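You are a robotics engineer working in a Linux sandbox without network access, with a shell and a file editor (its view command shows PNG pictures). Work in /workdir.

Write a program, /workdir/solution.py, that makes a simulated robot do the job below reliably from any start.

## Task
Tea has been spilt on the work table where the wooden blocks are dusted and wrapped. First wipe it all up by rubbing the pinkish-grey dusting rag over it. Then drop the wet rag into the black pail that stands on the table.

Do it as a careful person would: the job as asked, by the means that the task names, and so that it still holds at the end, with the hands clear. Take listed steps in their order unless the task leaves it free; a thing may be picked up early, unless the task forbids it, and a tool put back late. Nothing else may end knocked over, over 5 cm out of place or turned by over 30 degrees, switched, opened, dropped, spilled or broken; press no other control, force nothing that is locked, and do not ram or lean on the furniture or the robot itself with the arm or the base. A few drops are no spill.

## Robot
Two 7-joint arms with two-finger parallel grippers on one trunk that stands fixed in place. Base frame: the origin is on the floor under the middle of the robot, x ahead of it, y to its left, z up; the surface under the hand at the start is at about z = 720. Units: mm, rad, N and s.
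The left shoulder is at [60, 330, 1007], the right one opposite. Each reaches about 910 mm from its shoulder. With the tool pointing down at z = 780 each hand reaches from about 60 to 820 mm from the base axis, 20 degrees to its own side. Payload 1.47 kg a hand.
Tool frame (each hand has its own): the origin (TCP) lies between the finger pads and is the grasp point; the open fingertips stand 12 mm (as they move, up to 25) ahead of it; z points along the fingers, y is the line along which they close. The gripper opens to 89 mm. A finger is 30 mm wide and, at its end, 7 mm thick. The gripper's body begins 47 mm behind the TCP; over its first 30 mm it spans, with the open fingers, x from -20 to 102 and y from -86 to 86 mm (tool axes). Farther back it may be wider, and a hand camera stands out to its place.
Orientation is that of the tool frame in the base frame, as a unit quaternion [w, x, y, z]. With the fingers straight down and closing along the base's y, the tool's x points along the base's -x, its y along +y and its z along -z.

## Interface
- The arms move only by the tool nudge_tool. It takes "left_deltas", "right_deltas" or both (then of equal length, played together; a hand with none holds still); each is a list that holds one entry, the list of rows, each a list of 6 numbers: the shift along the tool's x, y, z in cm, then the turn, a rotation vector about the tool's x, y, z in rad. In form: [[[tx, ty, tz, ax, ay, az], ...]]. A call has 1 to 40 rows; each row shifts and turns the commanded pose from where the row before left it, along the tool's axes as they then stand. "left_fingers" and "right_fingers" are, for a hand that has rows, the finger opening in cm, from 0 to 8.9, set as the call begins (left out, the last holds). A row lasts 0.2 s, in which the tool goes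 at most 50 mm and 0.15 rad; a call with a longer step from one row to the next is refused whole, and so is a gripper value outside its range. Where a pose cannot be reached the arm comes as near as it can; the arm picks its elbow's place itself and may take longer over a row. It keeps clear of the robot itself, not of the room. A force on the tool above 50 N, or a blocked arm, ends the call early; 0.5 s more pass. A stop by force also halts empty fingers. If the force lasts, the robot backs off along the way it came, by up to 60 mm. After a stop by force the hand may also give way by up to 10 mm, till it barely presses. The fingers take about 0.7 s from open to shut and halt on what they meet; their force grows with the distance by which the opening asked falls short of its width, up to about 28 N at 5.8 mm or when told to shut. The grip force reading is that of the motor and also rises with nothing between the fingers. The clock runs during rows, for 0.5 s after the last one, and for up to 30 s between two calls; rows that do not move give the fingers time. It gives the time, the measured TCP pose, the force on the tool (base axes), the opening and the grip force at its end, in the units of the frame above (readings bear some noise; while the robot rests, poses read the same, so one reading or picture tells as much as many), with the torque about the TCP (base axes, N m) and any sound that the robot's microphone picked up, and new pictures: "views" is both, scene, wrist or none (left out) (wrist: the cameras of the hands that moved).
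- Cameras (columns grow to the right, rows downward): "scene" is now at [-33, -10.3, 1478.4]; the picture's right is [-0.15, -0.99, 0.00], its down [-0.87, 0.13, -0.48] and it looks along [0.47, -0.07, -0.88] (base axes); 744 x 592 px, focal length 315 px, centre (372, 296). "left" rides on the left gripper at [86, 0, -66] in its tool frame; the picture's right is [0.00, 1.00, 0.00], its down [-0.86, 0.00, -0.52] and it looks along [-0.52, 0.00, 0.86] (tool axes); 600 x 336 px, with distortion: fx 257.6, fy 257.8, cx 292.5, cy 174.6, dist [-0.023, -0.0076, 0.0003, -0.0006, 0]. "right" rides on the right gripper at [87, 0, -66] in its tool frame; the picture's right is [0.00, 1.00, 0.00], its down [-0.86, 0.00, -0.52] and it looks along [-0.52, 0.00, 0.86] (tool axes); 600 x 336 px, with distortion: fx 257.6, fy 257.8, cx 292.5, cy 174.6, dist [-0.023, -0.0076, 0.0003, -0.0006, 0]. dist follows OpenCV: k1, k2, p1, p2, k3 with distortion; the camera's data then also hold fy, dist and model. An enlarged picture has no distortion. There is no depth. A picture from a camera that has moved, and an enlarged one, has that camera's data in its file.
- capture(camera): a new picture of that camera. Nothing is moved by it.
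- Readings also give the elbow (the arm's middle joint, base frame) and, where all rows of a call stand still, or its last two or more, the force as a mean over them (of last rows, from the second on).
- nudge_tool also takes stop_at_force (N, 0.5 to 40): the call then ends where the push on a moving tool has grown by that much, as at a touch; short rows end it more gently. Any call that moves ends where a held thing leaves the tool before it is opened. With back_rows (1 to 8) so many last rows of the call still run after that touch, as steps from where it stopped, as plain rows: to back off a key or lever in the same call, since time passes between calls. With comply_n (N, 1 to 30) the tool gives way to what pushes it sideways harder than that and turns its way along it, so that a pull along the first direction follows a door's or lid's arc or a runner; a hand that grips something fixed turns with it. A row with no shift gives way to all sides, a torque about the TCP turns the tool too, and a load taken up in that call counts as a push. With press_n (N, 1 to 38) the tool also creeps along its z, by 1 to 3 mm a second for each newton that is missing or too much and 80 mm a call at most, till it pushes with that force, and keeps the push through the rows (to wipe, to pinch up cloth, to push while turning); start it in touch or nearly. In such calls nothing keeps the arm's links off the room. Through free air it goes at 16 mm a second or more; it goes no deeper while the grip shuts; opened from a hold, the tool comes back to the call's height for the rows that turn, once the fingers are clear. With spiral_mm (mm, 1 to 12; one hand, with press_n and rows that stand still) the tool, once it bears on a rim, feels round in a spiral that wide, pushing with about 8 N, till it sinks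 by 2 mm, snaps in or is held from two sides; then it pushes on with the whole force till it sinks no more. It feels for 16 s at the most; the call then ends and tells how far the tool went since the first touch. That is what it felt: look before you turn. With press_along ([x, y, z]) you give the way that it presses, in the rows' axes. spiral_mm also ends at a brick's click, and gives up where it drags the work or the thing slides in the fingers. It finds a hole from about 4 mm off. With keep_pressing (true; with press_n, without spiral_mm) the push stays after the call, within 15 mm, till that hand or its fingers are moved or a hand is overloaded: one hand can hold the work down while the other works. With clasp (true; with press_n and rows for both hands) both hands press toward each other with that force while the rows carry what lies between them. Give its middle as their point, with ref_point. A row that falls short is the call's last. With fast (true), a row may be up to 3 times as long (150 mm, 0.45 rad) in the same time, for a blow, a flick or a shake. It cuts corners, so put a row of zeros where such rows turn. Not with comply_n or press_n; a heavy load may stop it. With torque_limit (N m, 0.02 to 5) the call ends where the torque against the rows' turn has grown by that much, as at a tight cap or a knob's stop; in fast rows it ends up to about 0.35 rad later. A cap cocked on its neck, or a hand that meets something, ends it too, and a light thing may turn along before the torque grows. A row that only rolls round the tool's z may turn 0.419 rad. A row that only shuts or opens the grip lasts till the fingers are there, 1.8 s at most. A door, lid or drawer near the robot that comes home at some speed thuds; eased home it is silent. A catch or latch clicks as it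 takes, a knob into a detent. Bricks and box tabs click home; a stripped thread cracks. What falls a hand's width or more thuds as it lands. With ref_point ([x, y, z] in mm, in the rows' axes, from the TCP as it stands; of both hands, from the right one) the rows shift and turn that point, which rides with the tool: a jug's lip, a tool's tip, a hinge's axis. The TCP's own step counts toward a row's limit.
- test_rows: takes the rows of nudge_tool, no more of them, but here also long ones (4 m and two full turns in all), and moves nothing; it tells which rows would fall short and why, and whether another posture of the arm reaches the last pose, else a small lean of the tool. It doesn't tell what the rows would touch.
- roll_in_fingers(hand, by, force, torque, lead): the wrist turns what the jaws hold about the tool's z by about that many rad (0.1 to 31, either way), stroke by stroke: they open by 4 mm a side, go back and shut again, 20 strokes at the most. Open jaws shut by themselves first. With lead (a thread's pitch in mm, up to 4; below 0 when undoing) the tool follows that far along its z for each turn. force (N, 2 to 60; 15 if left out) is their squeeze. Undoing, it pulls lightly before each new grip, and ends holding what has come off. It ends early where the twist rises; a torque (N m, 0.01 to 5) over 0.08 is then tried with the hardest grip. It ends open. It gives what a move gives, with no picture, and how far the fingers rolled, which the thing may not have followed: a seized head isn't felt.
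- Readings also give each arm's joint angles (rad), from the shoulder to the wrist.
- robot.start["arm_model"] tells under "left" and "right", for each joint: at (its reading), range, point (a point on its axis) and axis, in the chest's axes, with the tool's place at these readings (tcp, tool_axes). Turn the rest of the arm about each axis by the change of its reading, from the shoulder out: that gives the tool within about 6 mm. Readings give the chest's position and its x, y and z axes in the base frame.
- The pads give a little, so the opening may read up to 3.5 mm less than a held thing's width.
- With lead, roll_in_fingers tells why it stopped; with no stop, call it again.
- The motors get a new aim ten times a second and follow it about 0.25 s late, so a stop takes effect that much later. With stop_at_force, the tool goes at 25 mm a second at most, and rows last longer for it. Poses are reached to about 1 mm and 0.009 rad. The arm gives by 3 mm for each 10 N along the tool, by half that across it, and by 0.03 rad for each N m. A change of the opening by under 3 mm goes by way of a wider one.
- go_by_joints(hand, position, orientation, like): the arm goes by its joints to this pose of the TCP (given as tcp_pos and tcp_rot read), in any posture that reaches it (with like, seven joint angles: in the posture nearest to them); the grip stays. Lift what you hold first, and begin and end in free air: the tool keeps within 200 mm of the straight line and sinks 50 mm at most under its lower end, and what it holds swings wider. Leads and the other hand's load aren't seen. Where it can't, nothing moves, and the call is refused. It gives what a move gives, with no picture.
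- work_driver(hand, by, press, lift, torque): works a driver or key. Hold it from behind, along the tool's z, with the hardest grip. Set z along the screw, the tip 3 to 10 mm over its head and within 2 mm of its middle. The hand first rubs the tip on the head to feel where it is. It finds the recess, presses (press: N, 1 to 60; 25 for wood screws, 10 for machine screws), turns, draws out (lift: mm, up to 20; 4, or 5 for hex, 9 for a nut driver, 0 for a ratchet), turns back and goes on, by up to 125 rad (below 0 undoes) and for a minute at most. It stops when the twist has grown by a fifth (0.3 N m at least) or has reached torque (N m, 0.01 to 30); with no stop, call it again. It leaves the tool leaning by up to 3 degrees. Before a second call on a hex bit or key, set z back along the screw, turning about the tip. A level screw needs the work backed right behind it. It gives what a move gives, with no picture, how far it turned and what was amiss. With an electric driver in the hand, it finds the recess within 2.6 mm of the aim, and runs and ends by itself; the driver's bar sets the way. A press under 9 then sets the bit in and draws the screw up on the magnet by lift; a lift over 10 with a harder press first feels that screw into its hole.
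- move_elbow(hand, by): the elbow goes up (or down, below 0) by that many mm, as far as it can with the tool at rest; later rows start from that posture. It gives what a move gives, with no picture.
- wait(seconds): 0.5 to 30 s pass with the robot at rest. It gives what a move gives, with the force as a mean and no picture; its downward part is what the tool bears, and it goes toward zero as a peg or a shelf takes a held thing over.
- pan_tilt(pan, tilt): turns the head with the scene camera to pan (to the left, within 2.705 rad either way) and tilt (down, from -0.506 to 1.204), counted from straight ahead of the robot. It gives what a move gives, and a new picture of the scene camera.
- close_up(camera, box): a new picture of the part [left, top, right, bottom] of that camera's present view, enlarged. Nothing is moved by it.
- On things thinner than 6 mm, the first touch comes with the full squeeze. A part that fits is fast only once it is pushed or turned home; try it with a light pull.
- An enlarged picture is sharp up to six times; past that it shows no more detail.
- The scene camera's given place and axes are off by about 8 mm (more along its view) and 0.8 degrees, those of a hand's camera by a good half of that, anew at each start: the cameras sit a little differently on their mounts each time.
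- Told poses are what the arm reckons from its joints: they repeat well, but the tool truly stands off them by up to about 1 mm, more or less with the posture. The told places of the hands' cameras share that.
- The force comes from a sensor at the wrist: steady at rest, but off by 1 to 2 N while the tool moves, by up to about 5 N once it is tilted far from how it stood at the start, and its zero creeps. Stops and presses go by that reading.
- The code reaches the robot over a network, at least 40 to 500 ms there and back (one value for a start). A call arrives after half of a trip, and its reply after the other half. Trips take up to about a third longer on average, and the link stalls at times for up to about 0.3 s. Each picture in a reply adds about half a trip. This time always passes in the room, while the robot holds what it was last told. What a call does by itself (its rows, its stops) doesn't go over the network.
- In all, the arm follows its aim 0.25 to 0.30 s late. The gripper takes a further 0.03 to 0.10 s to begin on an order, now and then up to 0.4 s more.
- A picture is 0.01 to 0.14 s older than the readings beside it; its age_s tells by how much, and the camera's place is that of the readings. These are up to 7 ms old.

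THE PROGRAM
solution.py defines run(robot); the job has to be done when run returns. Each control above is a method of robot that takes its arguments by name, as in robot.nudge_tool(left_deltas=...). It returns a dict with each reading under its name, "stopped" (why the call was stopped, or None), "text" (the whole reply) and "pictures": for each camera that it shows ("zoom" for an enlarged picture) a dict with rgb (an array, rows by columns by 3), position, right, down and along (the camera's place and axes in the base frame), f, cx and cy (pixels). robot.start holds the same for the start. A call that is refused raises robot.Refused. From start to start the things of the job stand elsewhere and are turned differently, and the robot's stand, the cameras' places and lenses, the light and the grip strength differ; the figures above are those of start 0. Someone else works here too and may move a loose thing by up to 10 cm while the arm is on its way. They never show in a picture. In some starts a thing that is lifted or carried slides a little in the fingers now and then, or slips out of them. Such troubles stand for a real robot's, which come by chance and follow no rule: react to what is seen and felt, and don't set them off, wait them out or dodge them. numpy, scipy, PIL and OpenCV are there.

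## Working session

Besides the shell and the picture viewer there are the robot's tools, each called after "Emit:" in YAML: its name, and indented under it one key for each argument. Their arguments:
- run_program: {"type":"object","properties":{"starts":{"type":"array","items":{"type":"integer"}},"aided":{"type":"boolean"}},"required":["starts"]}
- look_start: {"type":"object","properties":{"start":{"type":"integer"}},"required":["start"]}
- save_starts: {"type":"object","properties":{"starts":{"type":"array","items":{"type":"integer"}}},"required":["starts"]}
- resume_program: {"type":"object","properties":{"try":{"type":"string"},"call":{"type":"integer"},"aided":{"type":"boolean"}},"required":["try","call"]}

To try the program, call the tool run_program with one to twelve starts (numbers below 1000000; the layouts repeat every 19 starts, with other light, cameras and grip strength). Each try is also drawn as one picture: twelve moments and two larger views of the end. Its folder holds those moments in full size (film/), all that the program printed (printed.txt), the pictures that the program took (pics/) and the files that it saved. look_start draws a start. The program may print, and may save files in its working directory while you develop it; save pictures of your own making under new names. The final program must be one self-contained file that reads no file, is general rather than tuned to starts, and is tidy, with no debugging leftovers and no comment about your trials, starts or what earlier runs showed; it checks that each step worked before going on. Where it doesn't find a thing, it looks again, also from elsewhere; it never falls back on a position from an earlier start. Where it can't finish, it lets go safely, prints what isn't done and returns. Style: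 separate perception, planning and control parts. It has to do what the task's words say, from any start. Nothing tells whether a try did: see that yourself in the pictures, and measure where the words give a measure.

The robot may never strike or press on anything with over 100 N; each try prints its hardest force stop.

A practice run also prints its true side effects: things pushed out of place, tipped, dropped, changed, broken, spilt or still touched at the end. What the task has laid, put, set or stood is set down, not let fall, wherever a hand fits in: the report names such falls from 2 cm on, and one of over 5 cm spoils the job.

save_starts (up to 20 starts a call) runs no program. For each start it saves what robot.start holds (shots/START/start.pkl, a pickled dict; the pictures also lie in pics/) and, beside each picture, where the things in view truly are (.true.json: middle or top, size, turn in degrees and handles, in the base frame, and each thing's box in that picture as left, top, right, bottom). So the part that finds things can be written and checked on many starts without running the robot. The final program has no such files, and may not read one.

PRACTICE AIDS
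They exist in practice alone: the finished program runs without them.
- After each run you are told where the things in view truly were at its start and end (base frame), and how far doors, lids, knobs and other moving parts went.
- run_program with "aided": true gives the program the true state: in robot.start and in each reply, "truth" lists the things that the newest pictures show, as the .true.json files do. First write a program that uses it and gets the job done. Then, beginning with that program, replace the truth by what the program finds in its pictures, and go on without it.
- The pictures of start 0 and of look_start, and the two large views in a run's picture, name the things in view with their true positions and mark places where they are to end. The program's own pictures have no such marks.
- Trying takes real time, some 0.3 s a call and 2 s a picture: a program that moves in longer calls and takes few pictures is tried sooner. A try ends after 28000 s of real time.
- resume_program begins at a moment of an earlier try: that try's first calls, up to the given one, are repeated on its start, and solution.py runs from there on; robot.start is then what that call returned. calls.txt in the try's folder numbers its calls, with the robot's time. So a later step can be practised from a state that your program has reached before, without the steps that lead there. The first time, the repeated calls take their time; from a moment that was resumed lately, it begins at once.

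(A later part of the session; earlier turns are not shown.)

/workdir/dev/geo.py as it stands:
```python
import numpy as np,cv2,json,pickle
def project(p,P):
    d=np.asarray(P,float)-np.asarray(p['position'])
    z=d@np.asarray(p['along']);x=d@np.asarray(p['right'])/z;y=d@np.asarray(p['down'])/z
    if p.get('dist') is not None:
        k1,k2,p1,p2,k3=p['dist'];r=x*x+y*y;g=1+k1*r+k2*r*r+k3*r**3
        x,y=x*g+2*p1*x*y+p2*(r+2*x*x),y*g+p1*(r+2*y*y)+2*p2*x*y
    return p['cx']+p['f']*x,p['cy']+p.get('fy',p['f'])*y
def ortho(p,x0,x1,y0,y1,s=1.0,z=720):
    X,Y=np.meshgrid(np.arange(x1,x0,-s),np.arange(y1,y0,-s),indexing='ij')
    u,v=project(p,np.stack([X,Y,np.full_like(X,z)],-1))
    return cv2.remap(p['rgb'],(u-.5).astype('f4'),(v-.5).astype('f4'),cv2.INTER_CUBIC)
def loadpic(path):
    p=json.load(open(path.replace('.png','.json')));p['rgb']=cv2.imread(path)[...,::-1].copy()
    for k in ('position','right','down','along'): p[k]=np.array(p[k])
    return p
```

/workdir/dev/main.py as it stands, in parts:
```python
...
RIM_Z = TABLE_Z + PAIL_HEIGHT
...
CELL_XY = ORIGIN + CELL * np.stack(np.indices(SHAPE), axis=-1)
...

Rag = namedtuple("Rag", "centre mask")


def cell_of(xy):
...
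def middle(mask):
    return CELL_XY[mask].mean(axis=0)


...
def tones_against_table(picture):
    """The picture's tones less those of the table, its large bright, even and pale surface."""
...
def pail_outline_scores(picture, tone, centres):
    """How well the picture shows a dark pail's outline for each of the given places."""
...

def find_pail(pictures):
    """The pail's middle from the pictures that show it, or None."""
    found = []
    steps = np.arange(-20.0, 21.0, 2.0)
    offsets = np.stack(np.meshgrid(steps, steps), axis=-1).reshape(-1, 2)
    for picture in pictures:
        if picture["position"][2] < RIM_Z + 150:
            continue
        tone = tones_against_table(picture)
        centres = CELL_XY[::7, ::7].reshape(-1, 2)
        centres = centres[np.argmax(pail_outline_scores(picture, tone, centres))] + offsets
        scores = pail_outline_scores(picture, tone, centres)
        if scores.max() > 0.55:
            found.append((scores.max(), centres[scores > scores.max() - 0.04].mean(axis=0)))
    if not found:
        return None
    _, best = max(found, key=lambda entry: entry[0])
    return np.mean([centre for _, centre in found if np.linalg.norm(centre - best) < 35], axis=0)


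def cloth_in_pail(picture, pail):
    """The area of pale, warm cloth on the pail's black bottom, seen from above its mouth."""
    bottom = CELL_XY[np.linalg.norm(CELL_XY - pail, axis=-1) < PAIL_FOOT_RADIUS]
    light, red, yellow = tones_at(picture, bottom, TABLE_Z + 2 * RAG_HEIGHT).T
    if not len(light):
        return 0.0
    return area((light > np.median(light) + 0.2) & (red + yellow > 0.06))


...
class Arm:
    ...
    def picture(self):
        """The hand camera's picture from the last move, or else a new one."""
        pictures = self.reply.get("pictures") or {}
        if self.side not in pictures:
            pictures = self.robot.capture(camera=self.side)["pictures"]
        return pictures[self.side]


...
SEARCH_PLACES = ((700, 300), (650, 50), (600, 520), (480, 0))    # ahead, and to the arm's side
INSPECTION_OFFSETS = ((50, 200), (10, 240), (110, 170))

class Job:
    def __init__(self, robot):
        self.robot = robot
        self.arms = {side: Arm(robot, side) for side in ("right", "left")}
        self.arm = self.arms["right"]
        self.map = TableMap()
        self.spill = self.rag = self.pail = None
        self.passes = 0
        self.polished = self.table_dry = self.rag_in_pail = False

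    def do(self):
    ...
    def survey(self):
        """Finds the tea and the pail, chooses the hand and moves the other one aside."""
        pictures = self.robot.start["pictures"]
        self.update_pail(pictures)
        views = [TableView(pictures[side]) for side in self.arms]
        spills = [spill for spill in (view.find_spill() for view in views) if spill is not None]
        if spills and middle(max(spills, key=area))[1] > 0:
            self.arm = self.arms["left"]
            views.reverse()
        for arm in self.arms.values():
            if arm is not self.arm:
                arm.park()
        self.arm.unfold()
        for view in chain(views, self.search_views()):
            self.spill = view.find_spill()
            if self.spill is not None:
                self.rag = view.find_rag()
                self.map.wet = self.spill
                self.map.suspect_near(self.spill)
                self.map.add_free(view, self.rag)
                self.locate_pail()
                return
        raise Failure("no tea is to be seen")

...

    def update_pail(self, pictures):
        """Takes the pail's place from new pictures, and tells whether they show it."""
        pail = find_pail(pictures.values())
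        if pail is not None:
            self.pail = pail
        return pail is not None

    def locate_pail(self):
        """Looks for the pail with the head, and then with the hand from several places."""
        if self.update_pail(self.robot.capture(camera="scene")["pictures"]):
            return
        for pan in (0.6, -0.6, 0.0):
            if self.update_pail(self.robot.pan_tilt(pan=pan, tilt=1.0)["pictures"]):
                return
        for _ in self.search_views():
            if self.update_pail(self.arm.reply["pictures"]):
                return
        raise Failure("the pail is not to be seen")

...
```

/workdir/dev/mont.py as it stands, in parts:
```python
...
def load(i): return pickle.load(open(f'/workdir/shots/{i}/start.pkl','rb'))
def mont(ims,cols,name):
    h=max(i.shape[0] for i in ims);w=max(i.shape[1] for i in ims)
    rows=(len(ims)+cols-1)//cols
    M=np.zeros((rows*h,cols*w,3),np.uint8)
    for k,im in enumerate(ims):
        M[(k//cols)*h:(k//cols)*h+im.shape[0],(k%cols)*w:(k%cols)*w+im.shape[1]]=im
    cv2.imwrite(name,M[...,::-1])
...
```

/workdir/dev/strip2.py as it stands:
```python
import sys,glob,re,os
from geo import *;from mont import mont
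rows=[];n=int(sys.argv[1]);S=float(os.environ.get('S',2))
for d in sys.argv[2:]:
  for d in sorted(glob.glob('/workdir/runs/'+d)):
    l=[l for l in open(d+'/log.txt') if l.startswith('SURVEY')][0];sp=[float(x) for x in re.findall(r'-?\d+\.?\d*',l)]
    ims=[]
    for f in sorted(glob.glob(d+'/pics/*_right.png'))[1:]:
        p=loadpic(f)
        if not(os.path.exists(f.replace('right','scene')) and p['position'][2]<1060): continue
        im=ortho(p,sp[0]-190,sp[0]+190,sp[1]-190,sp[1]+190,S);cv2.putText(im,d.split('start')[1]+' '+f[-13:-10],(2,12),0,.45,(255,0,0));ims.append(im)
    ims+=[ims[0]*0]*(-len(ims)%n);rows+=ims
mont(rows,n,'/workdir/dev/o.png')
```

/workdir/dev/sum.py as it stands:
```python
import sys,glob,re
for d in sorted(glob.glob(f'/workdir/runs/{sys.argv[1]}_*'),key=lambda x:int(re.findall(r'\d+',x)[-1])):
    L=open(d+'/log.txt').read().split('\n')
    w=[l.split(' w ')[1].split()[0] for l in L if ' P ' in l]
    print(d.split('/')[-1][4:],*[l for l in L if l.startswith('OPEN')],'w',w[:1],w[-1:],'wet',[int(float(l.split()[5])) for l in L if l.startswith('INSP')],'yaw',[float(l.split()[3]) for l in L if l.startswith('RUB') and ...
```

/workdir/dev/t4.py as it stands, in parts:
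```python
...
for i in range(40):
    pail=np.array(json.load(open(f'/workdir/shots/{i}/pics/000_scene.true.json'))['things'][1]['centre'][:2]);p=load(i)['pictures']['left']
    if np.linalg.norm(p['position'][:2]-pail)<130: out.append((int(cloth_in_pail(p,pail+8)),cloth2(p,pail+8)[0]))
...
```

```bash
cd /workdir/dev && python sum.py 009; grep -h "STAYED" ../runs/009*/log.txt | awk '{printf "%s %.2f; ",$2,$3/$4}'; echo; grep -c move_elbow ../runs/009*/log.txt | tr '\n' ' '; echo; cut -c1-200 ../runs/009_start22/log.txt; S=2 python strip2.py 8 '009_start*'
```

```text
start8 w ['7.1'] ['6.9'] wet [9796, 12484, 4700, 328, 0, 0] yaw [] ['INPAIL 4572.0'] looks 1
start9 w ['4.0'] ['4.0'] wet [10152, 11756, 3748, 800, 0, 0] yaw [] ['INPAIL 4144.0'] looks 1
start13 w ['7.2'] ['6.5'] wet [10112, 11840, 5036, 520, 0, 0] yaw [] ['INPAIL 5188.0'] looks 1
start14 w ['6.7'] ['6.7'] wet [10732, 13076, 6228, 148, 0, 0] yaw [] ['INPAIL 4604.0'] looks 1
start19 w ['6.5'] ['6.0'] wet [10008, 12528, 4492, 284, 0, 0] yaw [] ['INPAIL 4020.0'] looks 1
start20 w ['6.5'] ['4.8'] wet [10956, 13340, 4488, 840, 0, 0] yaw [] ['INPAIL 4996.0'] looks 1
start21 w ['4.9'] ['4.3'] wet [10544, 12116, 4908, 2648, 0, 0] yaw [] ['INPAIL 4676.0'] looks 1
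start22 w ['6.8'] ['6.4'] wet [10644, 12240, 6272, 2612, 0, 0] yaw [] ['INPAIL 5400.0'] looks 1
start23 w ['6.8'] ['6.5'] wet [9980, 11748, 5292, 1620, 0, 0] yaw [] ['INPAIL 4928.0'] looks 1
start24 w ['6.0'] ['5.2'] wet [10268, 12060, 5044, 608, 0, 0] yaw [] ['INPAIL 5092.0'] looks 1
start25 w ['5.9'] ['4.8'] wet [10580, 12920, 5400, 908, 0, 0] yaw [] ['INPAIL 3100.0'] looks 1
start26 w ['7.2'] ['6.7'] wet [10496, 11924, 5932, 408, 0, 0] yaw [] ['INPAIL 4628.0'] looks 1
True 0.90; True 0.84; True 0.94; True 0.96; True 0.90; True 0.86; True 0.94; True 0.94; True 0.91; True 0.88; True 0.93; True 0.90; True 0.87; True 0.80; True 0.89; True 0.88; True 0.91; True 0.90; True 0.89; True 0.89; True 0.87; True 0.84; True 0.88; True 0.84; 
../runs/009_start13/log.txt:0 ../runs/009_start14/log.txt:0 ../runs/009_start19/log.txt:0 ../runs/009_start20/log.txt:0 ../runs/009_start21/log.txt:0 ../runs/009_start22/log.txt:0 ../runs/009_start23/log.txt:0 ../runs/009_start24/log.txt:0 ../runs/009_start25/log.txt:0 ../runs/009_start26/log.txt:0 ../runs/009_start8/log.txt:0 ../runs/009_start9/log.txt:0 
  t 5.2 l 16 [299.3, 600.1, 1249.8] F [0.0, -0.2, -0.3] w 88.8 0.1 q7 -2.119 el [16.0, 365.9, 1298.8]   
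  CALL go_by_joints 9.0 None [136.1, -330.1, 1294.9]
SURVEY [ 620.  -130.1] 10932.0 [ 673.5 -297.2] [343.   85.7]
  t 12.6 r 8 [723.6, -297.0, 950.4] F [0.3, 0.1, -0.1] w 88.8 0.0 q7 0.047 el [297.1, -316.9, 1185.9]   
RAG [ 662.6 -294.3] 8488.0
  t 15.5 r 8 [661.8, -293.9, 809.1] F [0.5, 0.2, -0.1] w 52.0 0.1 q7 0.052 el [272.9, -316.9, 1213.9]   
STAYED True 7868.0 8488.0
  t 20.3 r 25 [663.0, -293.6, 745.6] F [0.3, 0.1, 1.4] w 52.0 0.1 q7 0.061 el [295.9, -315.1, 1187.9]  stopped in row 18 (right hand): the force on the tool changed by as mu 
STAYED True 6300.0 7036.0
  t 27.8 r 6 [663.4, -294.4, 747.6] F [0.1, 0.0, 4.5] w 6.8 9.0 q7 0.054 el [294.9, -316.0, 1189.1] P  
  t 30.9 r 11 [669.9, -328.6, 967.1] F [0.0, 0.0, 0.0] w 6.4 8.5 q7 0.002 el [244.9, -328.2, 1240.2]   
INSPECT 30.9 pass 0 wet 10644.0 unchecked 0.0 pail [343.  86.]
  t 36.0 r 16 [620.3, -121.4, 785.8] F [-0.1, 0.5, -0.2] w 6.4 8.0 q7 0.394 el [268.1, -262.1, 1209.1]   
  t 39.2 r 19 [621.2, -121.6, 748.8] F [-0.3, 0.2, 1.5] w 6.4 8.4 q7 0.391 el [281.1, -258.0, 1193.0]  stopped in row 11 (right hand): the force on the tool changed by as mu 
  t 47.1 r 35 [624.3, -151.3, 747.3] F [-4.5, 1.2, 9.6] w 6.4 8.8 q7 0.339 el [281.0, -268.9, 1196.9] P  
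  t 55.0 r 35 [613.8, -115.2, 747.3] F [1.3, -2.8, 6.6] w 6.8 8.8 q7 0.419 el [277.0, -253.0, 1196.0] P  
  t 63.0 r 35 [603.1, -123.9, 747.6] F [2.3, 1.9, 4.5] w 6.4 8.6 q7 0.386 el [271.7, -259.9, 1204.1] P  
  t 70.9 r 35 [627.1, -136.2, 747.4] F [0.6, 3.3, 5.2] w 6.4 8.7 q7 0.356 el [283.0, -261.9, 1192.1] P  
RUB 140 yaw -0.0 [ 600. -154.] [ 638. -102.]
  t 75.0 r 16 [668.1, -329.6, 967.8] F [-0.1, 0.6, -0.2] w 6.4 8.7 q7 0.005 el [242.9, -327.0, 1241.2]   
INSPECT 75.0 pass 1 wet 12240.0 unchecked 0.0 pail [344.  86.]
  t 80.1 r 15 [627.5, -135.3, 785.4] F [0.3, 0.1, -0.1] w 6.4 8.6 q7 0.363 el [270.0, -265.0, 1208.2]   
  t 83.2 r 19 [627.7, -135.3, 749.8] F [-0.2, 0.3, 1.7] w 6.4 9.1 q7 0.365 el [282.1, -261.0, 1192.9]  stopped in row 11 (right hand): the force on the tool changed by as mu 
  t 91.1 r 35 [643.0, -101.6, 747.2] F [-4.4, 1.2, 8.9] w 6.4 8.4 q7 0.4 el [294.0, -247.2, 1170.9] P  
  t 99.0 r 35 [631.0, -131.8, 747.5] F [1.1, 3.3, 5.7] w 6.4 7.5 q7 0.372 el [284.0, -259.1, 1190.0] P  
  t 107.0 r 35 [594.2, -145.0, 747.3] F [-0.7, 3.8, 7.3] w 6.4 8.7 q7 0.361 el [264.8, -266.1, 1213.1] P  
  t 114.9 r 35 [624.9, -116.0, 747.4] F [2.7, -2.0, 5.9] w 6.8 8.4 q7 0.405 el [282.0, -251.1, 1188.9] P  
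RUB 140 yaw -0.01 [ 586. -170.] [650. -88.]
  t 119.2 r 17 [670.1, -327.3, 963.4] F [0.3, 0.4, -0.5] w 6.4 8.5 q7 -0.007 el [247.1, -327.1, 1237.9]   
INSPECT 119.2 pass 2 wet 6272.0 unchecked 0.0 pail [344.  86.]
  t 124.2 r 15 [631.7, -128.0, 784.7] F [0.3, 0.4, -0.3] w 6.4 8.9 q7 0.365 el [272.9, -262.0, 1202.9]   
  t 127.4 r 19 [632.4, -127.3, 749.0] F [0.0, 0.1, 1.2] w 6.4 8.6 q7 0.363 el [286.0, -258.0, 1187.0]  stopped in row 12 (right hand): the force on the tool changed by as mu 
  t 135.3 r 35 [616.5, -97.7, 747.3] F [-4.4, -0.1, 9.6] w 6.4 8.4 q7 0.424 el [279.9, -246.0, 1189.0] P  
  t 143.2 r 35 [644.7, -142.7, 747.6] F [-4.2, 1.3, 9.0] w 6.4 8.5 q7 0.33 el [292.0, -263.0, 1181.0] P  
  t 151.2 r 35 [631.1, -183.5, 747.4] F [2.5, 0.9, 5.0] w 6.4 9.2 q7 0.276 el [281.0, -278.0, 1198.8] P  
  t 159.1 r 35 [635.5, -107.1, 747.3] F [2.8, 0.7, 4.9] w 6.4 9.0 q7 0.389 el [289.1, -248.0, 1179.1] P  
RUB 140 yaw 0.01 [ 576. -182.] [660. -80.]
  t 163.4 r 17 [668.2, -329.7, 966.9] F [0.1, 0.6, -0.4] w 6.4 8.4 q7 -0.007 el [243.1, -327.0, 1242.0]   
INSPECT 163.4 pass 3 wet 2612.0 unchecked 100.0 pail [344.  86.]
  t 168.9 r 17 [576.5, -105.4, 784.2] F [0.3, 0.2, -0.1] w 6.4 9.1 q7 0.45 el [245.0, -260.1, 1229.1]   
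  t 172.1 r 19 [578.4, -103.2, 748.6] F [0.2, 1.0, 1.9] w 6.4 7.8 q7 0.461 el [260.0, -253.2, 1214.0]  stopped in row 11 (right hand): the force on the tool changed by as mu 
  t 178.6 r 28 [593.7, -58.5, 747.3] F [-4.6, -1.2, 9.7] w 6.4 8.6 q7 0.517 el [273.0, -233.2, 1190.9] P  
  t 185.0 r 27 [568.0, -117.8, 747.2] F [-3.8, -2.0, 9.0] w 6.8 8.5 q7 0.44 el [255.1, -258.9, 1221.1] P  
  t 191.3 r 27 [596.9, -184.1, 747.4] F [-0.1, -4.3, 8.4] w 6.8 8.5 q7 0.302 el [263.9, -282.1, 1217.8] P  
RUB 82 yaw -0.0 [ 540. -196.] [614. -56.]
  t 195.0 r 14 [627.4, -320.6, 964.1] F [-0.2, 0.6, -0.2] w 6.4 8.4 q7 0.005 el [206.1, -327.1, 1267.0]   
  t 198.6 r 9 [548.3, -477.5, 970.0] F [-0.2, 0.2, -0.2] w 6.4 8.5 q7 -0.307 el [148.9, -351.9, 1290.0]   
INSPECT 198.6 pass 4 wet 0.0 unchecked 0.0 pail [344.   86.5]
  t 205.1 r 21 [629.7, -116.7, 785.6] F [-0.1, 0.4, -0.3] w 6.4 8.7 q7 0.41 el [274.0, -263.1, 1202.1]   
  t 208.3 r 19 [630.1, -117.0, 748.9] F [-0.5, 0.5, 1.3] w 6.4 8.7 q7 0.408 el [287.2, -259.0, 1186.0]  stopped in row 11 (right hand): the force on the tool changed by as mu 
  t 216.2 r 35 [643.1, -108.5, 747.4] F [-4.9, 0.0, 9.1] w 6.4 8.8 q7 0.414 el [294.9, -253.1, 1172.0] P  
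  t 224.2 r 35 [643.6, -136.2, 747.4] F [-5.1, 1.2, 10.3] w 6.4 8.8 q7 0.363 el [292.0, -264.1, 1181.0] P  
  t 232.2 r 35 [628.5, -196.7, 747.5] F [-4.9, -0.5, 9.6] w 6.4 8.9 q7 0.271 el [281.0, -287.0, 1200.9] P  
  t 240.1 r 35 [597.7, -122.8, 747.2] F [-4.8, 0.2, 10.0] w 6.4 8.4 q7 0.414 el [270.0, -260.0, 1205.8] P  
  t 248.0 r 35 [575.8, -154.2, 747.4] F [-5.2, 2.2, 9.9] w 6.4 8.4 q7 0.368 el [255.1, -273.1, 1223.9] P  
  t 256.0 r 35 [610.1, -186.5, 747.4] F [-4.7, 1.7, 9.4] w 6.4 7.9 q7 0.291 el [270.9, -282.1, 1211.1] P  
RUB 210 yaw -0.0 [ 554. -200.] [678. -60.]
  t 259.9 r 15 [667.1, -331.2, 964.3] F [0.0, 0.6, -0.3] w 6.4 8.7 q7 0.0 el [242.1, -329.1, 1241.8]   
  t 263.6 r 9 [588.7, -487.7, 969.3] F [-0.4, 0.4, 0.0] w 6.4 8.5 q7 -0.311 el [186.0, -361.0, 1275.1]   
INSPECT 263.6 pass 5 wet 0.0 unchecked 0.0 pail [344.   86.5]
  t 270.8 r 27 [340.8, 85.2, 1070.5] F [-0.3, 0.6, 0.1] w 5.6 5.6 q7 0.033 el [111.0, -274.9, 1295.1]   
PAIL [344.5  85. ]
  t 273.6 r 4 [344.6, 84.5, 984.8] F [-0.2, 0.6, 0.0] w 5.6 5.5 q7 0.04 el [119.1, -271.9, 1293.0]   
  t 277.9 r 17 [345.4, 84.6, 920.6] F [-0.5, 0.5, -0.2] w 5.6 5.5 q7 0.079 el [136.0, -263.0, 1286.9]   
  t 281.3 r 5 [345.3, 84.6, 920.8] F [-0.4, 0.6, 0.0] w 87.6 0.0 q7 0.079 el [136.0, -263.0, 1286.9]   
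  t 283.6 r 7 [342.9, 86.0, 1070.1] F [-0.3, 0.5, -0.1] w 87.6 0.1 q7 0.035 el [112.9, -274.3, 1294.9]   
PAIL [344.4  86.8]
INPAIL 5400.0
  t 289.4 r 19 [296.9, -600.2, 1151.7] F [-0.5, 0.4, -0.1] w 87.6 0.0 q7 0.169 el [-14.9, -332.0, 1294.9]   
```

View /workdir/dev/o.png

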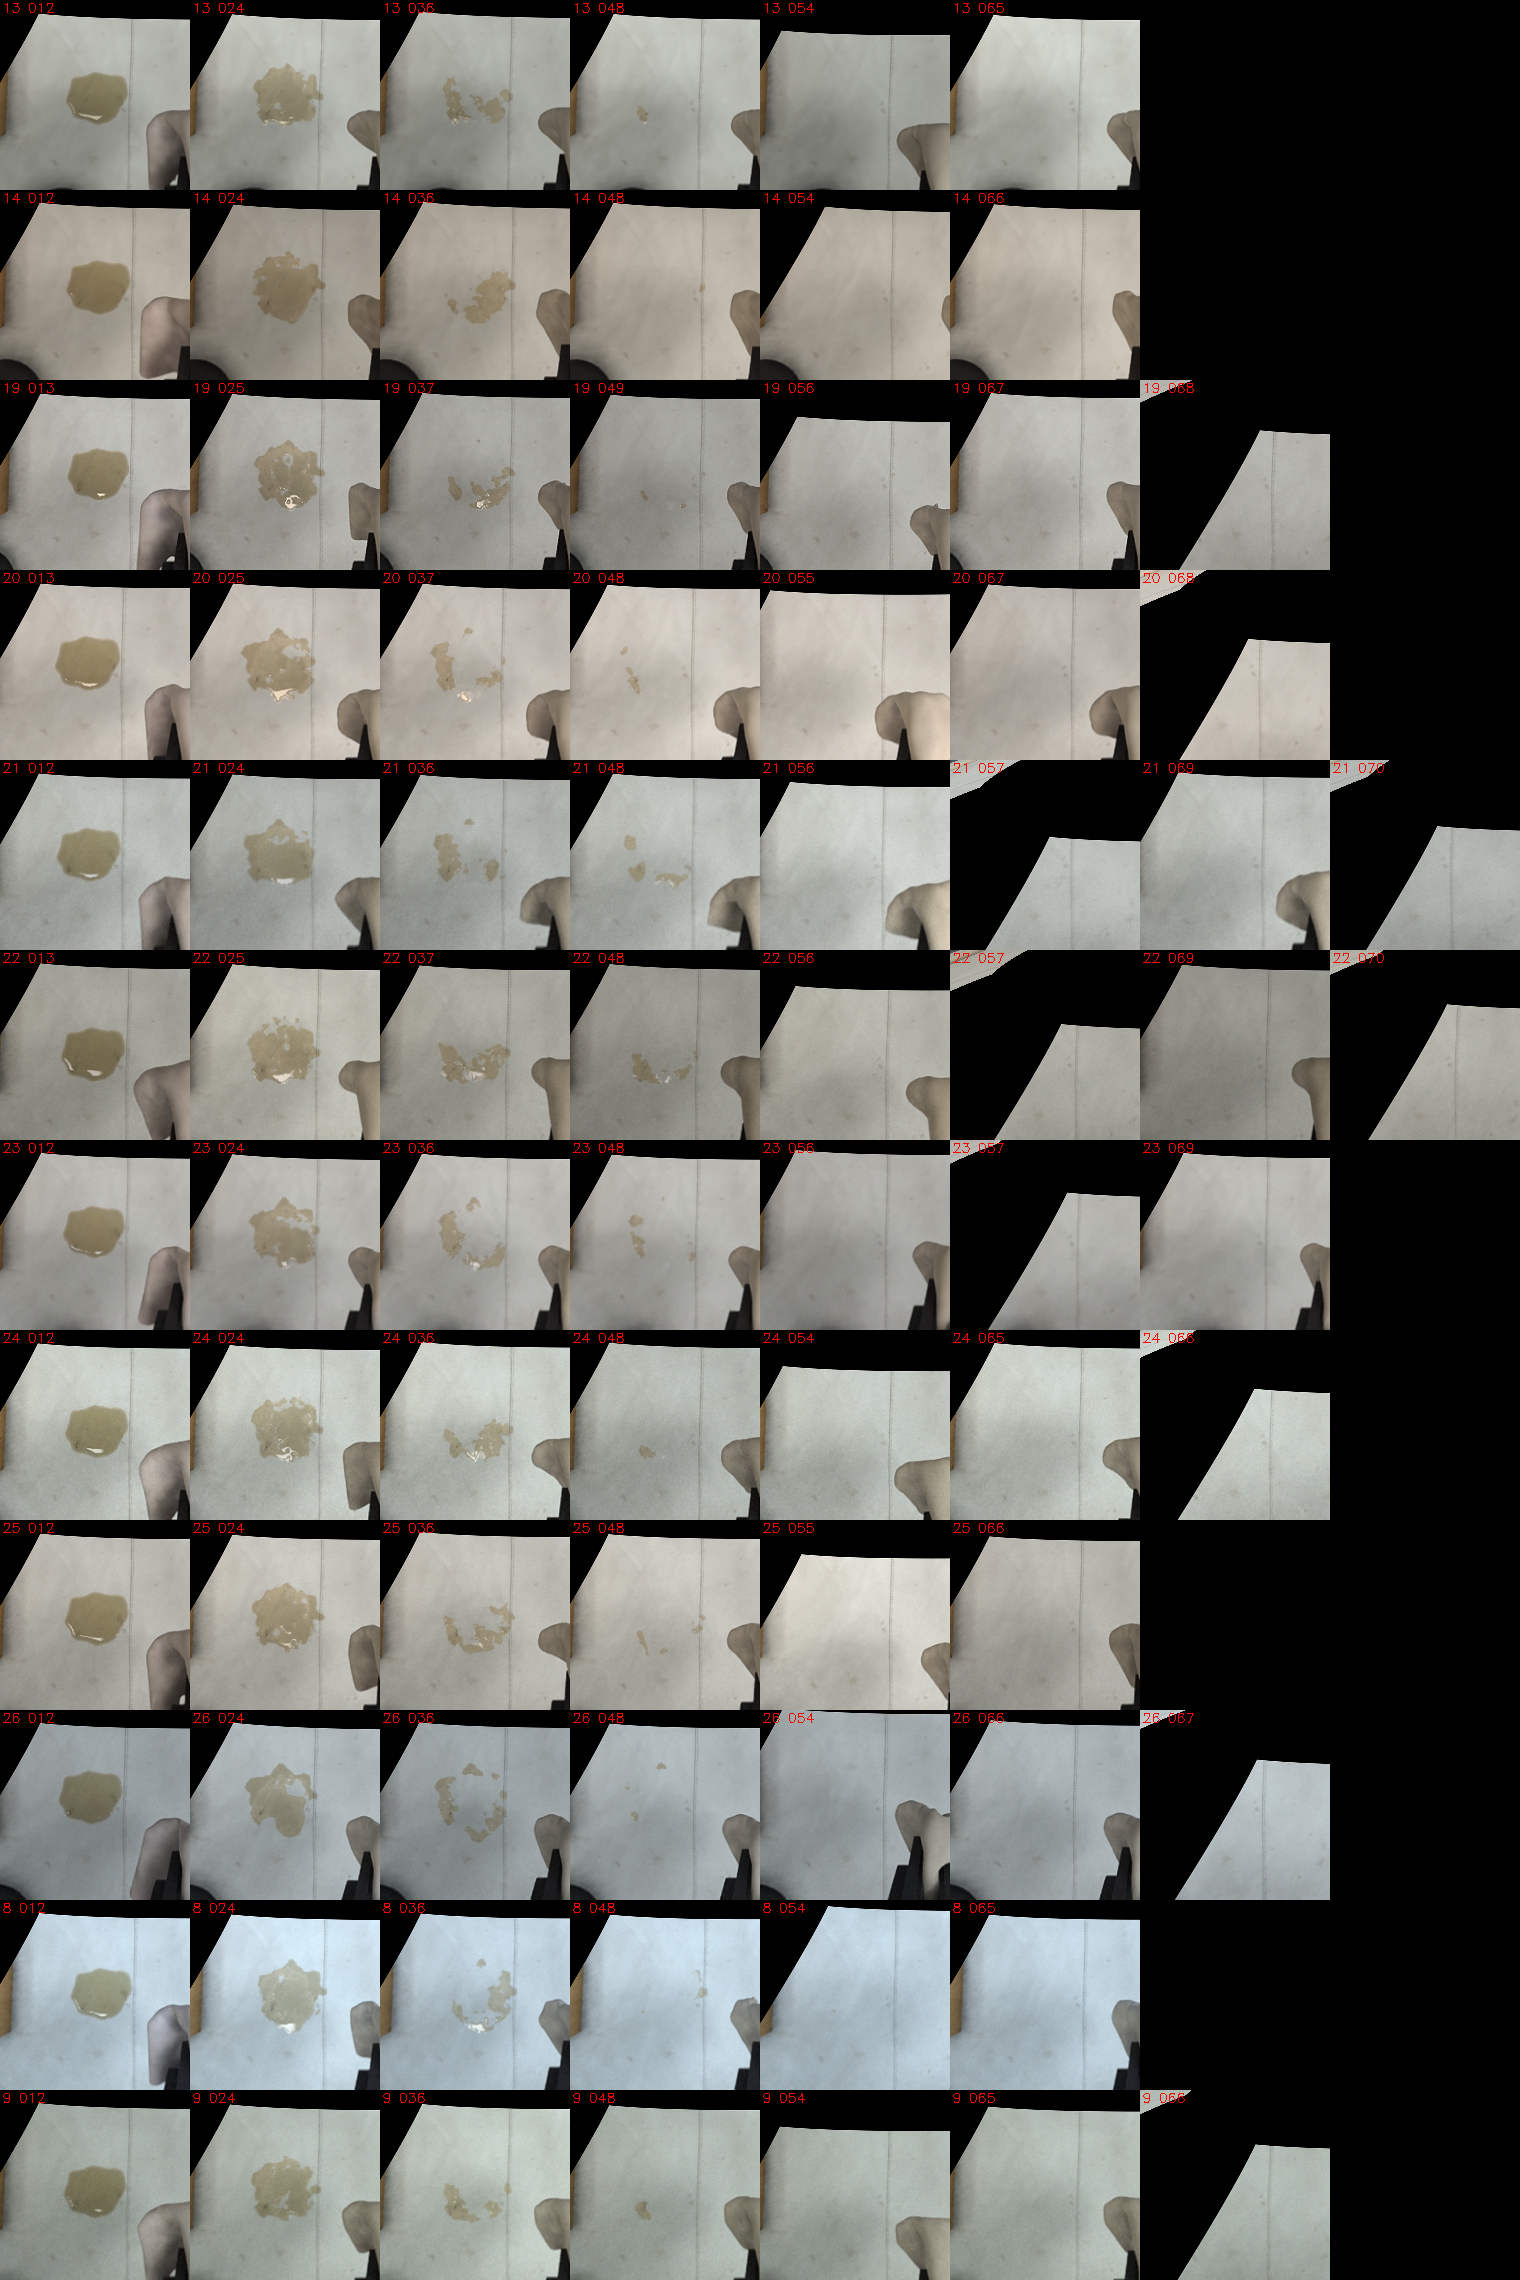

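View /workdir/runs/009_start22/film.png

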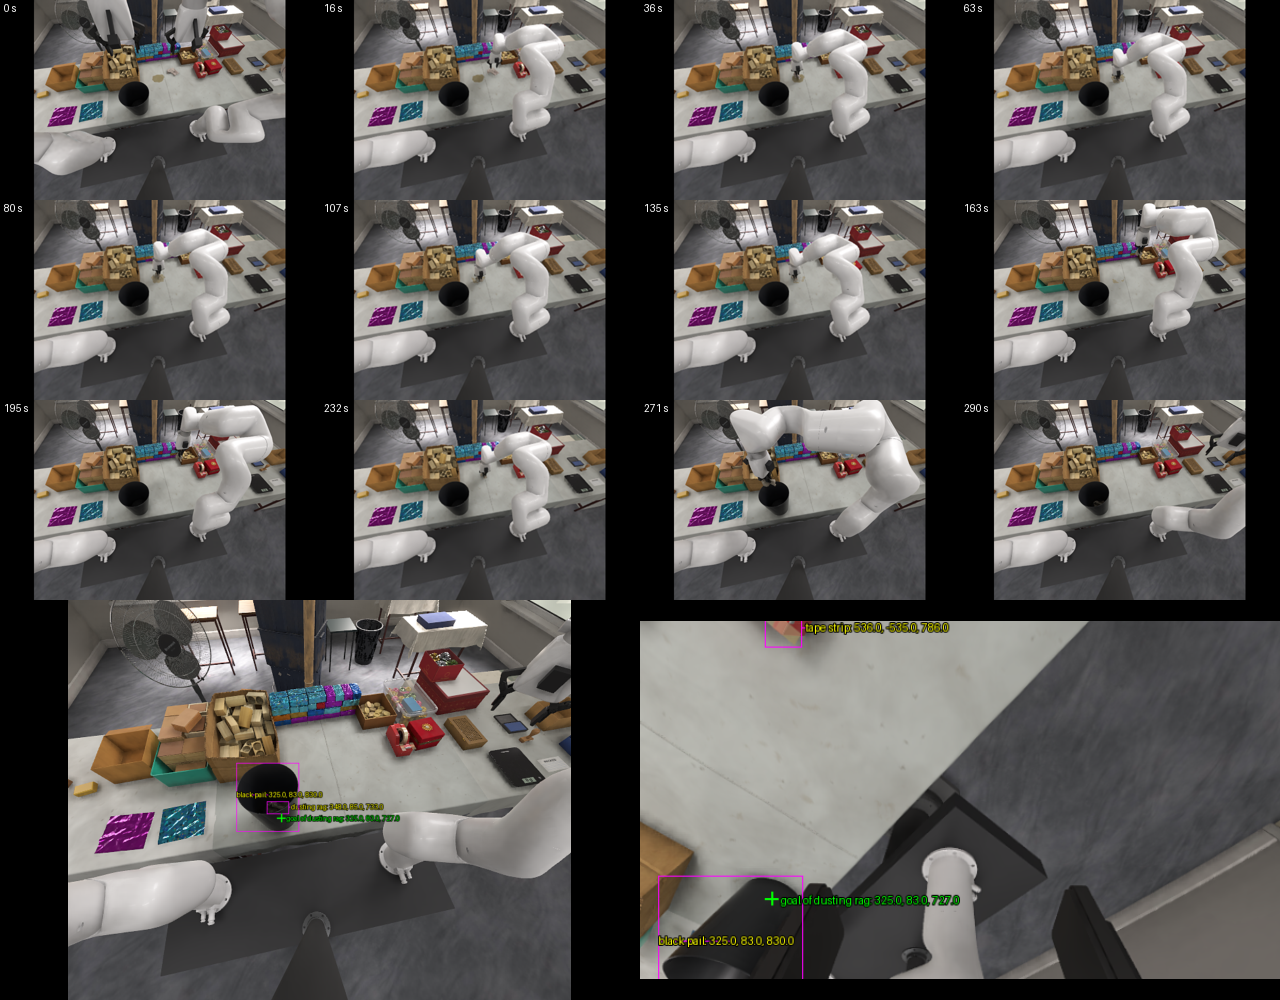

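```bash
cd /workdir/dev && cp main.py main_v2.py && python - <<'EOF'
s=open('main.py').read()
def rep(a,b,n=1):
    global s
    assert s.count(a)==n,(s.count(a),a)
    s=s.replace(a,b)
def between(a,b,new):
    global s
    i=s.index(a);j=s.index(b,i) if b else len(s);s=s[:i]+new+s[j:]
between('def find_pail(pictures):','def cloth_in_pail','''def find_pail(picture):
    """A sighting of the pail in a picture taken from well above its rim, or None."""
    if picture["position"][2] < RIM_Z + 150:
        return None
    tone = tones_against_table(picture)
    steps = np.arange(-20.0, 21.0, 2.0)
    offsets = np.stack(np.meshgrid(steps, steps), axis=-1).reshape(-1, 2)
    centres = CELL_XY[::7, ::7].reshape(-1, 2)
    centres = centres[np.argmax(pail_outline_scores(picture, tone, centres))] + offsets
    scores = pail_outline_scores(picture, tone, centres)
    if scores.max() < 0.55:
        return None
    return Sighting(scores.max(), centres[scores > scores.max() - 0.04].mean(axis=0))


class PailTracker:
    """Follows the pail's middle. The nearer hand cameras tell how far the head's is off."""

    def __init__(self):
        self.centre = None
        self.head_error = None

    def update(self, pictures):
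        """Takes in pictures by camera name, and tells whether they show the pail."""
        found = {name: find_pail(picture) for name, picture in pictures.items()}
        best = max(filter(None, found.values()), key=lambda sighting: sighting.score, default=None)
        if best is None:
            return False
        centres = {name: sighting.centre for name, sighting in found.items()
                   if sighting and np.linalg.norm(sighting.centre - best.centre) < 40}
        by_head = centres.pop("scene", None)
        if centres:
            self.centre = np.mean(list(centres.values()), axis=0)
            if by_head is not None and self.head_error is None:
                self.head_error = by_head - self.centre
        else:
            self.centre = by_head if self.head_error is None else by_head - self.head_error
        return True


''')
rep('Rag = namedtuple("Rag", "centre mask")\n','Rag = namedtuple("Rag", "centre mask")\nSighting = namedtuple("Sighting", "score centre")\n')
between('    def update_pail(self','    def locate_pail','')
s=s.replace('self.update_pail(','self.tracker.update(')
rep('''        self.spill = self.rag = self.pail = None
        self.passes = 0
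        self.polished = self.table_dry = self.rag_in_pail = False
''','''        self.tracker = PailTracker()
        self.spill = self.rag = None
        self.passes = 0
        self.polished = self.table_dry = self.rag_in_pail = False

    @property
    def pail(self):
        return self.tracker.centre
''')
rep('((50, 200), (10, 240), (110, 170))','((50, 200), (0, 40), (110, 170))')
open('main.py','w').write(s)
EOF
cat > t6.py <<'EOF'
from main import *;from geo import loadpic;from mont import load
import glob,os,re,json
np.set_printoptions(precision=0,suppress=True,linewidth=200)
for d in sorted(glob.glob('/workdir/runs/009*')):
    i=int(d.split('start')[1]);pail=np.array(json.load(open(f'/workdir/shots/{i}/pics/000_scene.true.json'))['things'][1]['centre'][:2])
    T=PailTracker();T.update(load(i)['pictures']);o=[T.centre-pail,T.head_error]
    for f in sorted(glob.glob(d+'/pics/*_scene.png'))[-4:]:
        P={'scene':loadpic(f)}
        if os.path.exists(f.replace('scene','right')): P['right']=loadpic(f.replace('scene','right'))
        ok=T.update(P);o.append(f"| {ok} {T.centre-pail} {[s and round(float(s.score),2) for s in map(find_pail,P.values())]}")
    print(i,*o)
EOF
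python t6.py
```

```text
13 [5. 0.] [-1. 13.] | True [5. 1.] [0.77, None] | True [4. 1.] [0.67, None] | True [2. 2.] [0.6] | True [-2. -3.] [0.73, 0.62]
14 [-0.  4.] [-17.   2.] | True [0. 3.] [0.83, None] | True [1. 4.] [0.72, None] | True [-3.  5.] [0.62] | True [0. 4.] [0.81, None]
19 [-0. -3.] [ 3. 17.] | True [-0. -5.] [0.7, None] | True [ 0. -2.] [0.64, 0.6] | True [-12.  -3.] [0.55] | True [ 1. -3.] [0.69, 0.62]
20 [7. 3.] [-17. -17.] | True [6. 2.] [0.93, None] | True [7. 2.] [0.81, None] | True [6. 3.] [0.72] | True [6. 2.] [0.88, None]
21 [-1. -6.] [-11.   6.] | True [-1. -6.] [0.91, None] | True [-1. -6.] [0.79, None] | True [ 0. -6.] [0.69] | True [-1. -6.] [0.9, None]
22 [5. 3.] [14.  0.] | True [5. 3.] [0.77, None] | True [6. 2.] [0.67, None] | True [4. 3.] [0.62] | True [6. 3.] [0.75, None]
23 [-0. -2.] [2. 4.] | True [ 0. -2.] [0.76, None] | True [-3. -1.] [0.65, None] | True [-5. -1.] [0.68] | True [-1. -2.] [0.74, None]
24 [4. 3.] [11. 19.] | True [5. 2.] [0.75, None] | True [ 0. -4.] [0.72, 0.55] | True [-1. -1.] [0.67] | True [ 0. -4.] [0.77, 0.58]
25 [-3.  1.] [-1. -5.] | True [-2.  1.] [0.8, None] | True [-3.  0.] [0.67, None] | True [-7.  2.] [0.64] | True [-1.  1.] [0.76, None]
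26 [-5. -2.] [-1.  9.] | True [-5. -2.] [0.88, None] | True [-4. -2.] [0.79, None] | True [-6. -2.] [0.68] | True [-5. -2.] [0.88, None]
8 [4. 4.] [-11.   5.] | True [5. 4.] [0.8, None] | True [5. 4.] [0.71, None] | True [1. 3.] [0.64] | True [4. 5.] [0.8, None]
9 [0. 1.] [-4. -0.] | True [0. 1.] [0.72, None] | True [-6.  2.] [0.56, None] | False [-6.  2.] [None] | True [-0. -0.] [0.64, None]
```

```bash
cd /workdir/dev && cat > t7.py <<'EOF'
from main import *;from geo import loadpic;from mont import load,mont
import glob,os,re,json
np.set_printoptions(precision=0,suppress=True,linewidth=200)
ims=[]
def sc(p,pail):
    tone=tones_against_table(p);c=CELL_XY[::7,::7].reshape(-1,2);s=pail_outline_scores(p,tone,c);d=np.linalg.norm(c-pail,axis=1)
    st=np.arange(-20.,21,2);o=np.stack(np.meshgrid(st,st),-1).reshape(-1,2);c2=c[np.argmax(s*(d<140))]+o;s2=pail_outline_scores(p,tone,c2)
    return f"{s2.max():.2f} {c2[s2>s2.max()-.04].mean(0)-pail} far {s[d>60].max():.2f}"
for d in sorted(glob.glob('/workdir/runs/009*')):
    i=int(d.split('start')[1]);pail=np.array(json.load(open(f'/workdir/shots/{i}/pics/000_scene.true.json'))['things'][1]['centre'][:2])
    o=[]
    fs=sorted(glob.glob(d+'/pics/*_scene.png'))[-3:]
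    for f in (fs[0],fs[1],fs[0].replace('scene','right'),fs[2].replace('scene','right')):
        p=loadpic(f);o.append('| '+sc(p,pail))
        if i in (9,14,22):
            im=p['rgb'].copy();tone=tones_against_table(p)
            b=((tone[..., 0] < -0.65) & (np.abs(tone[..., 1:]).max(axis=2) < 0.18)| (tone[..., 0] < -1.7))
            im[b&~ndimage.binary_erosion(b)]=(0,255,0)
            ims.append(im[130:400,170:520] if 'scene' in f else cv2.resize(im,(450,252)))
    print(i,*o)
mont(ims,4,'o.png')
EOF
python t7.py
```

```text
13 | 0.67 [ 3. 14.] far 0.23 | 0.60 [ 1. 14.] far 0.20 | 0.57 [-1. -2.] far 0.35 | 0.62 [-2. -3.] far 0.29
14 | 0.72 [-16.   5.] far 0.23 | 0.62 [-20.   7.] far 0.18 | 0.44 [10. -5.] far 0.31 | 0.50 [ 9. -7.] far 0.32
19 | 0.64 [-0. 12.] far 0.27 | 0.55 [-8. 14.] far 0.22 | 0.60 [ 0. -2.] far 0.29 | 0.62 [ 1. -3.] far 0.27
20 | 0.81 [-10. -15.] far 0.22 | 0.72 [-11. -15.] far 0.22 | 0.37 [4. 4.] far 0.26 | 0.52 [3. 1.] far 0.19
21 | 0.79 [-11.   1.] far 0.25 | 0.69 [-10.   1.] far 0.25 | 0.50 [0. 4.] far 0.27 | 0.55 [0. 2.] far 0.24
22 | 0.67 [20.  2.] far 0.33 | 0.62 [18.  3.] far 0.20 | 0.42 [ 0. -5.] far 0.18 | 0.48 [-0. -8.] far 0.19
23 | 0.65 [-0.  3.] far 0.23 | 0.68 [-2.  3.] far 0.22 | 0.53 [-1.  5.] far 0.42 | 0.51 [-2.  4.] far 0.31
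24 | 0.72 [14. 20.] far 0.26 | 0.67 [10. 17.] far 0.29 | 0.55 [ 0. -4.] far 0.33 | 0.58 [ 0. -4.] far 0.31
25 | 0.67 [-4. -5.] far 0.21 | 0.64 [-8. -3.] far 0.15 | 0.47 [ 3. -4.] far 0.35 | 0.49 [ 3. -5.] far 0.31
26 | 0.79 [-5.  7.] far 0.22 | 0.68 [-7.  7.] far 0.18 | 0.53 [5. 6.] far 0.38 | 0.53 [5. 7.] far 0.30
8 | 0.71 [-6.  9.] far 0.22 | 0.64 [-10.   8.] far 0.23 | 0.51 [2. 2.] far 0.26 | 0.53 [2. 4.] far 0.29
9 | 0.56 [-10.   2.] far 0.23 | 0.54 [-19.   4.] far 0.21 | 0.50 [-4. -3.] far 0.27 | 0.54 [-4. -4.] far 0.24
```

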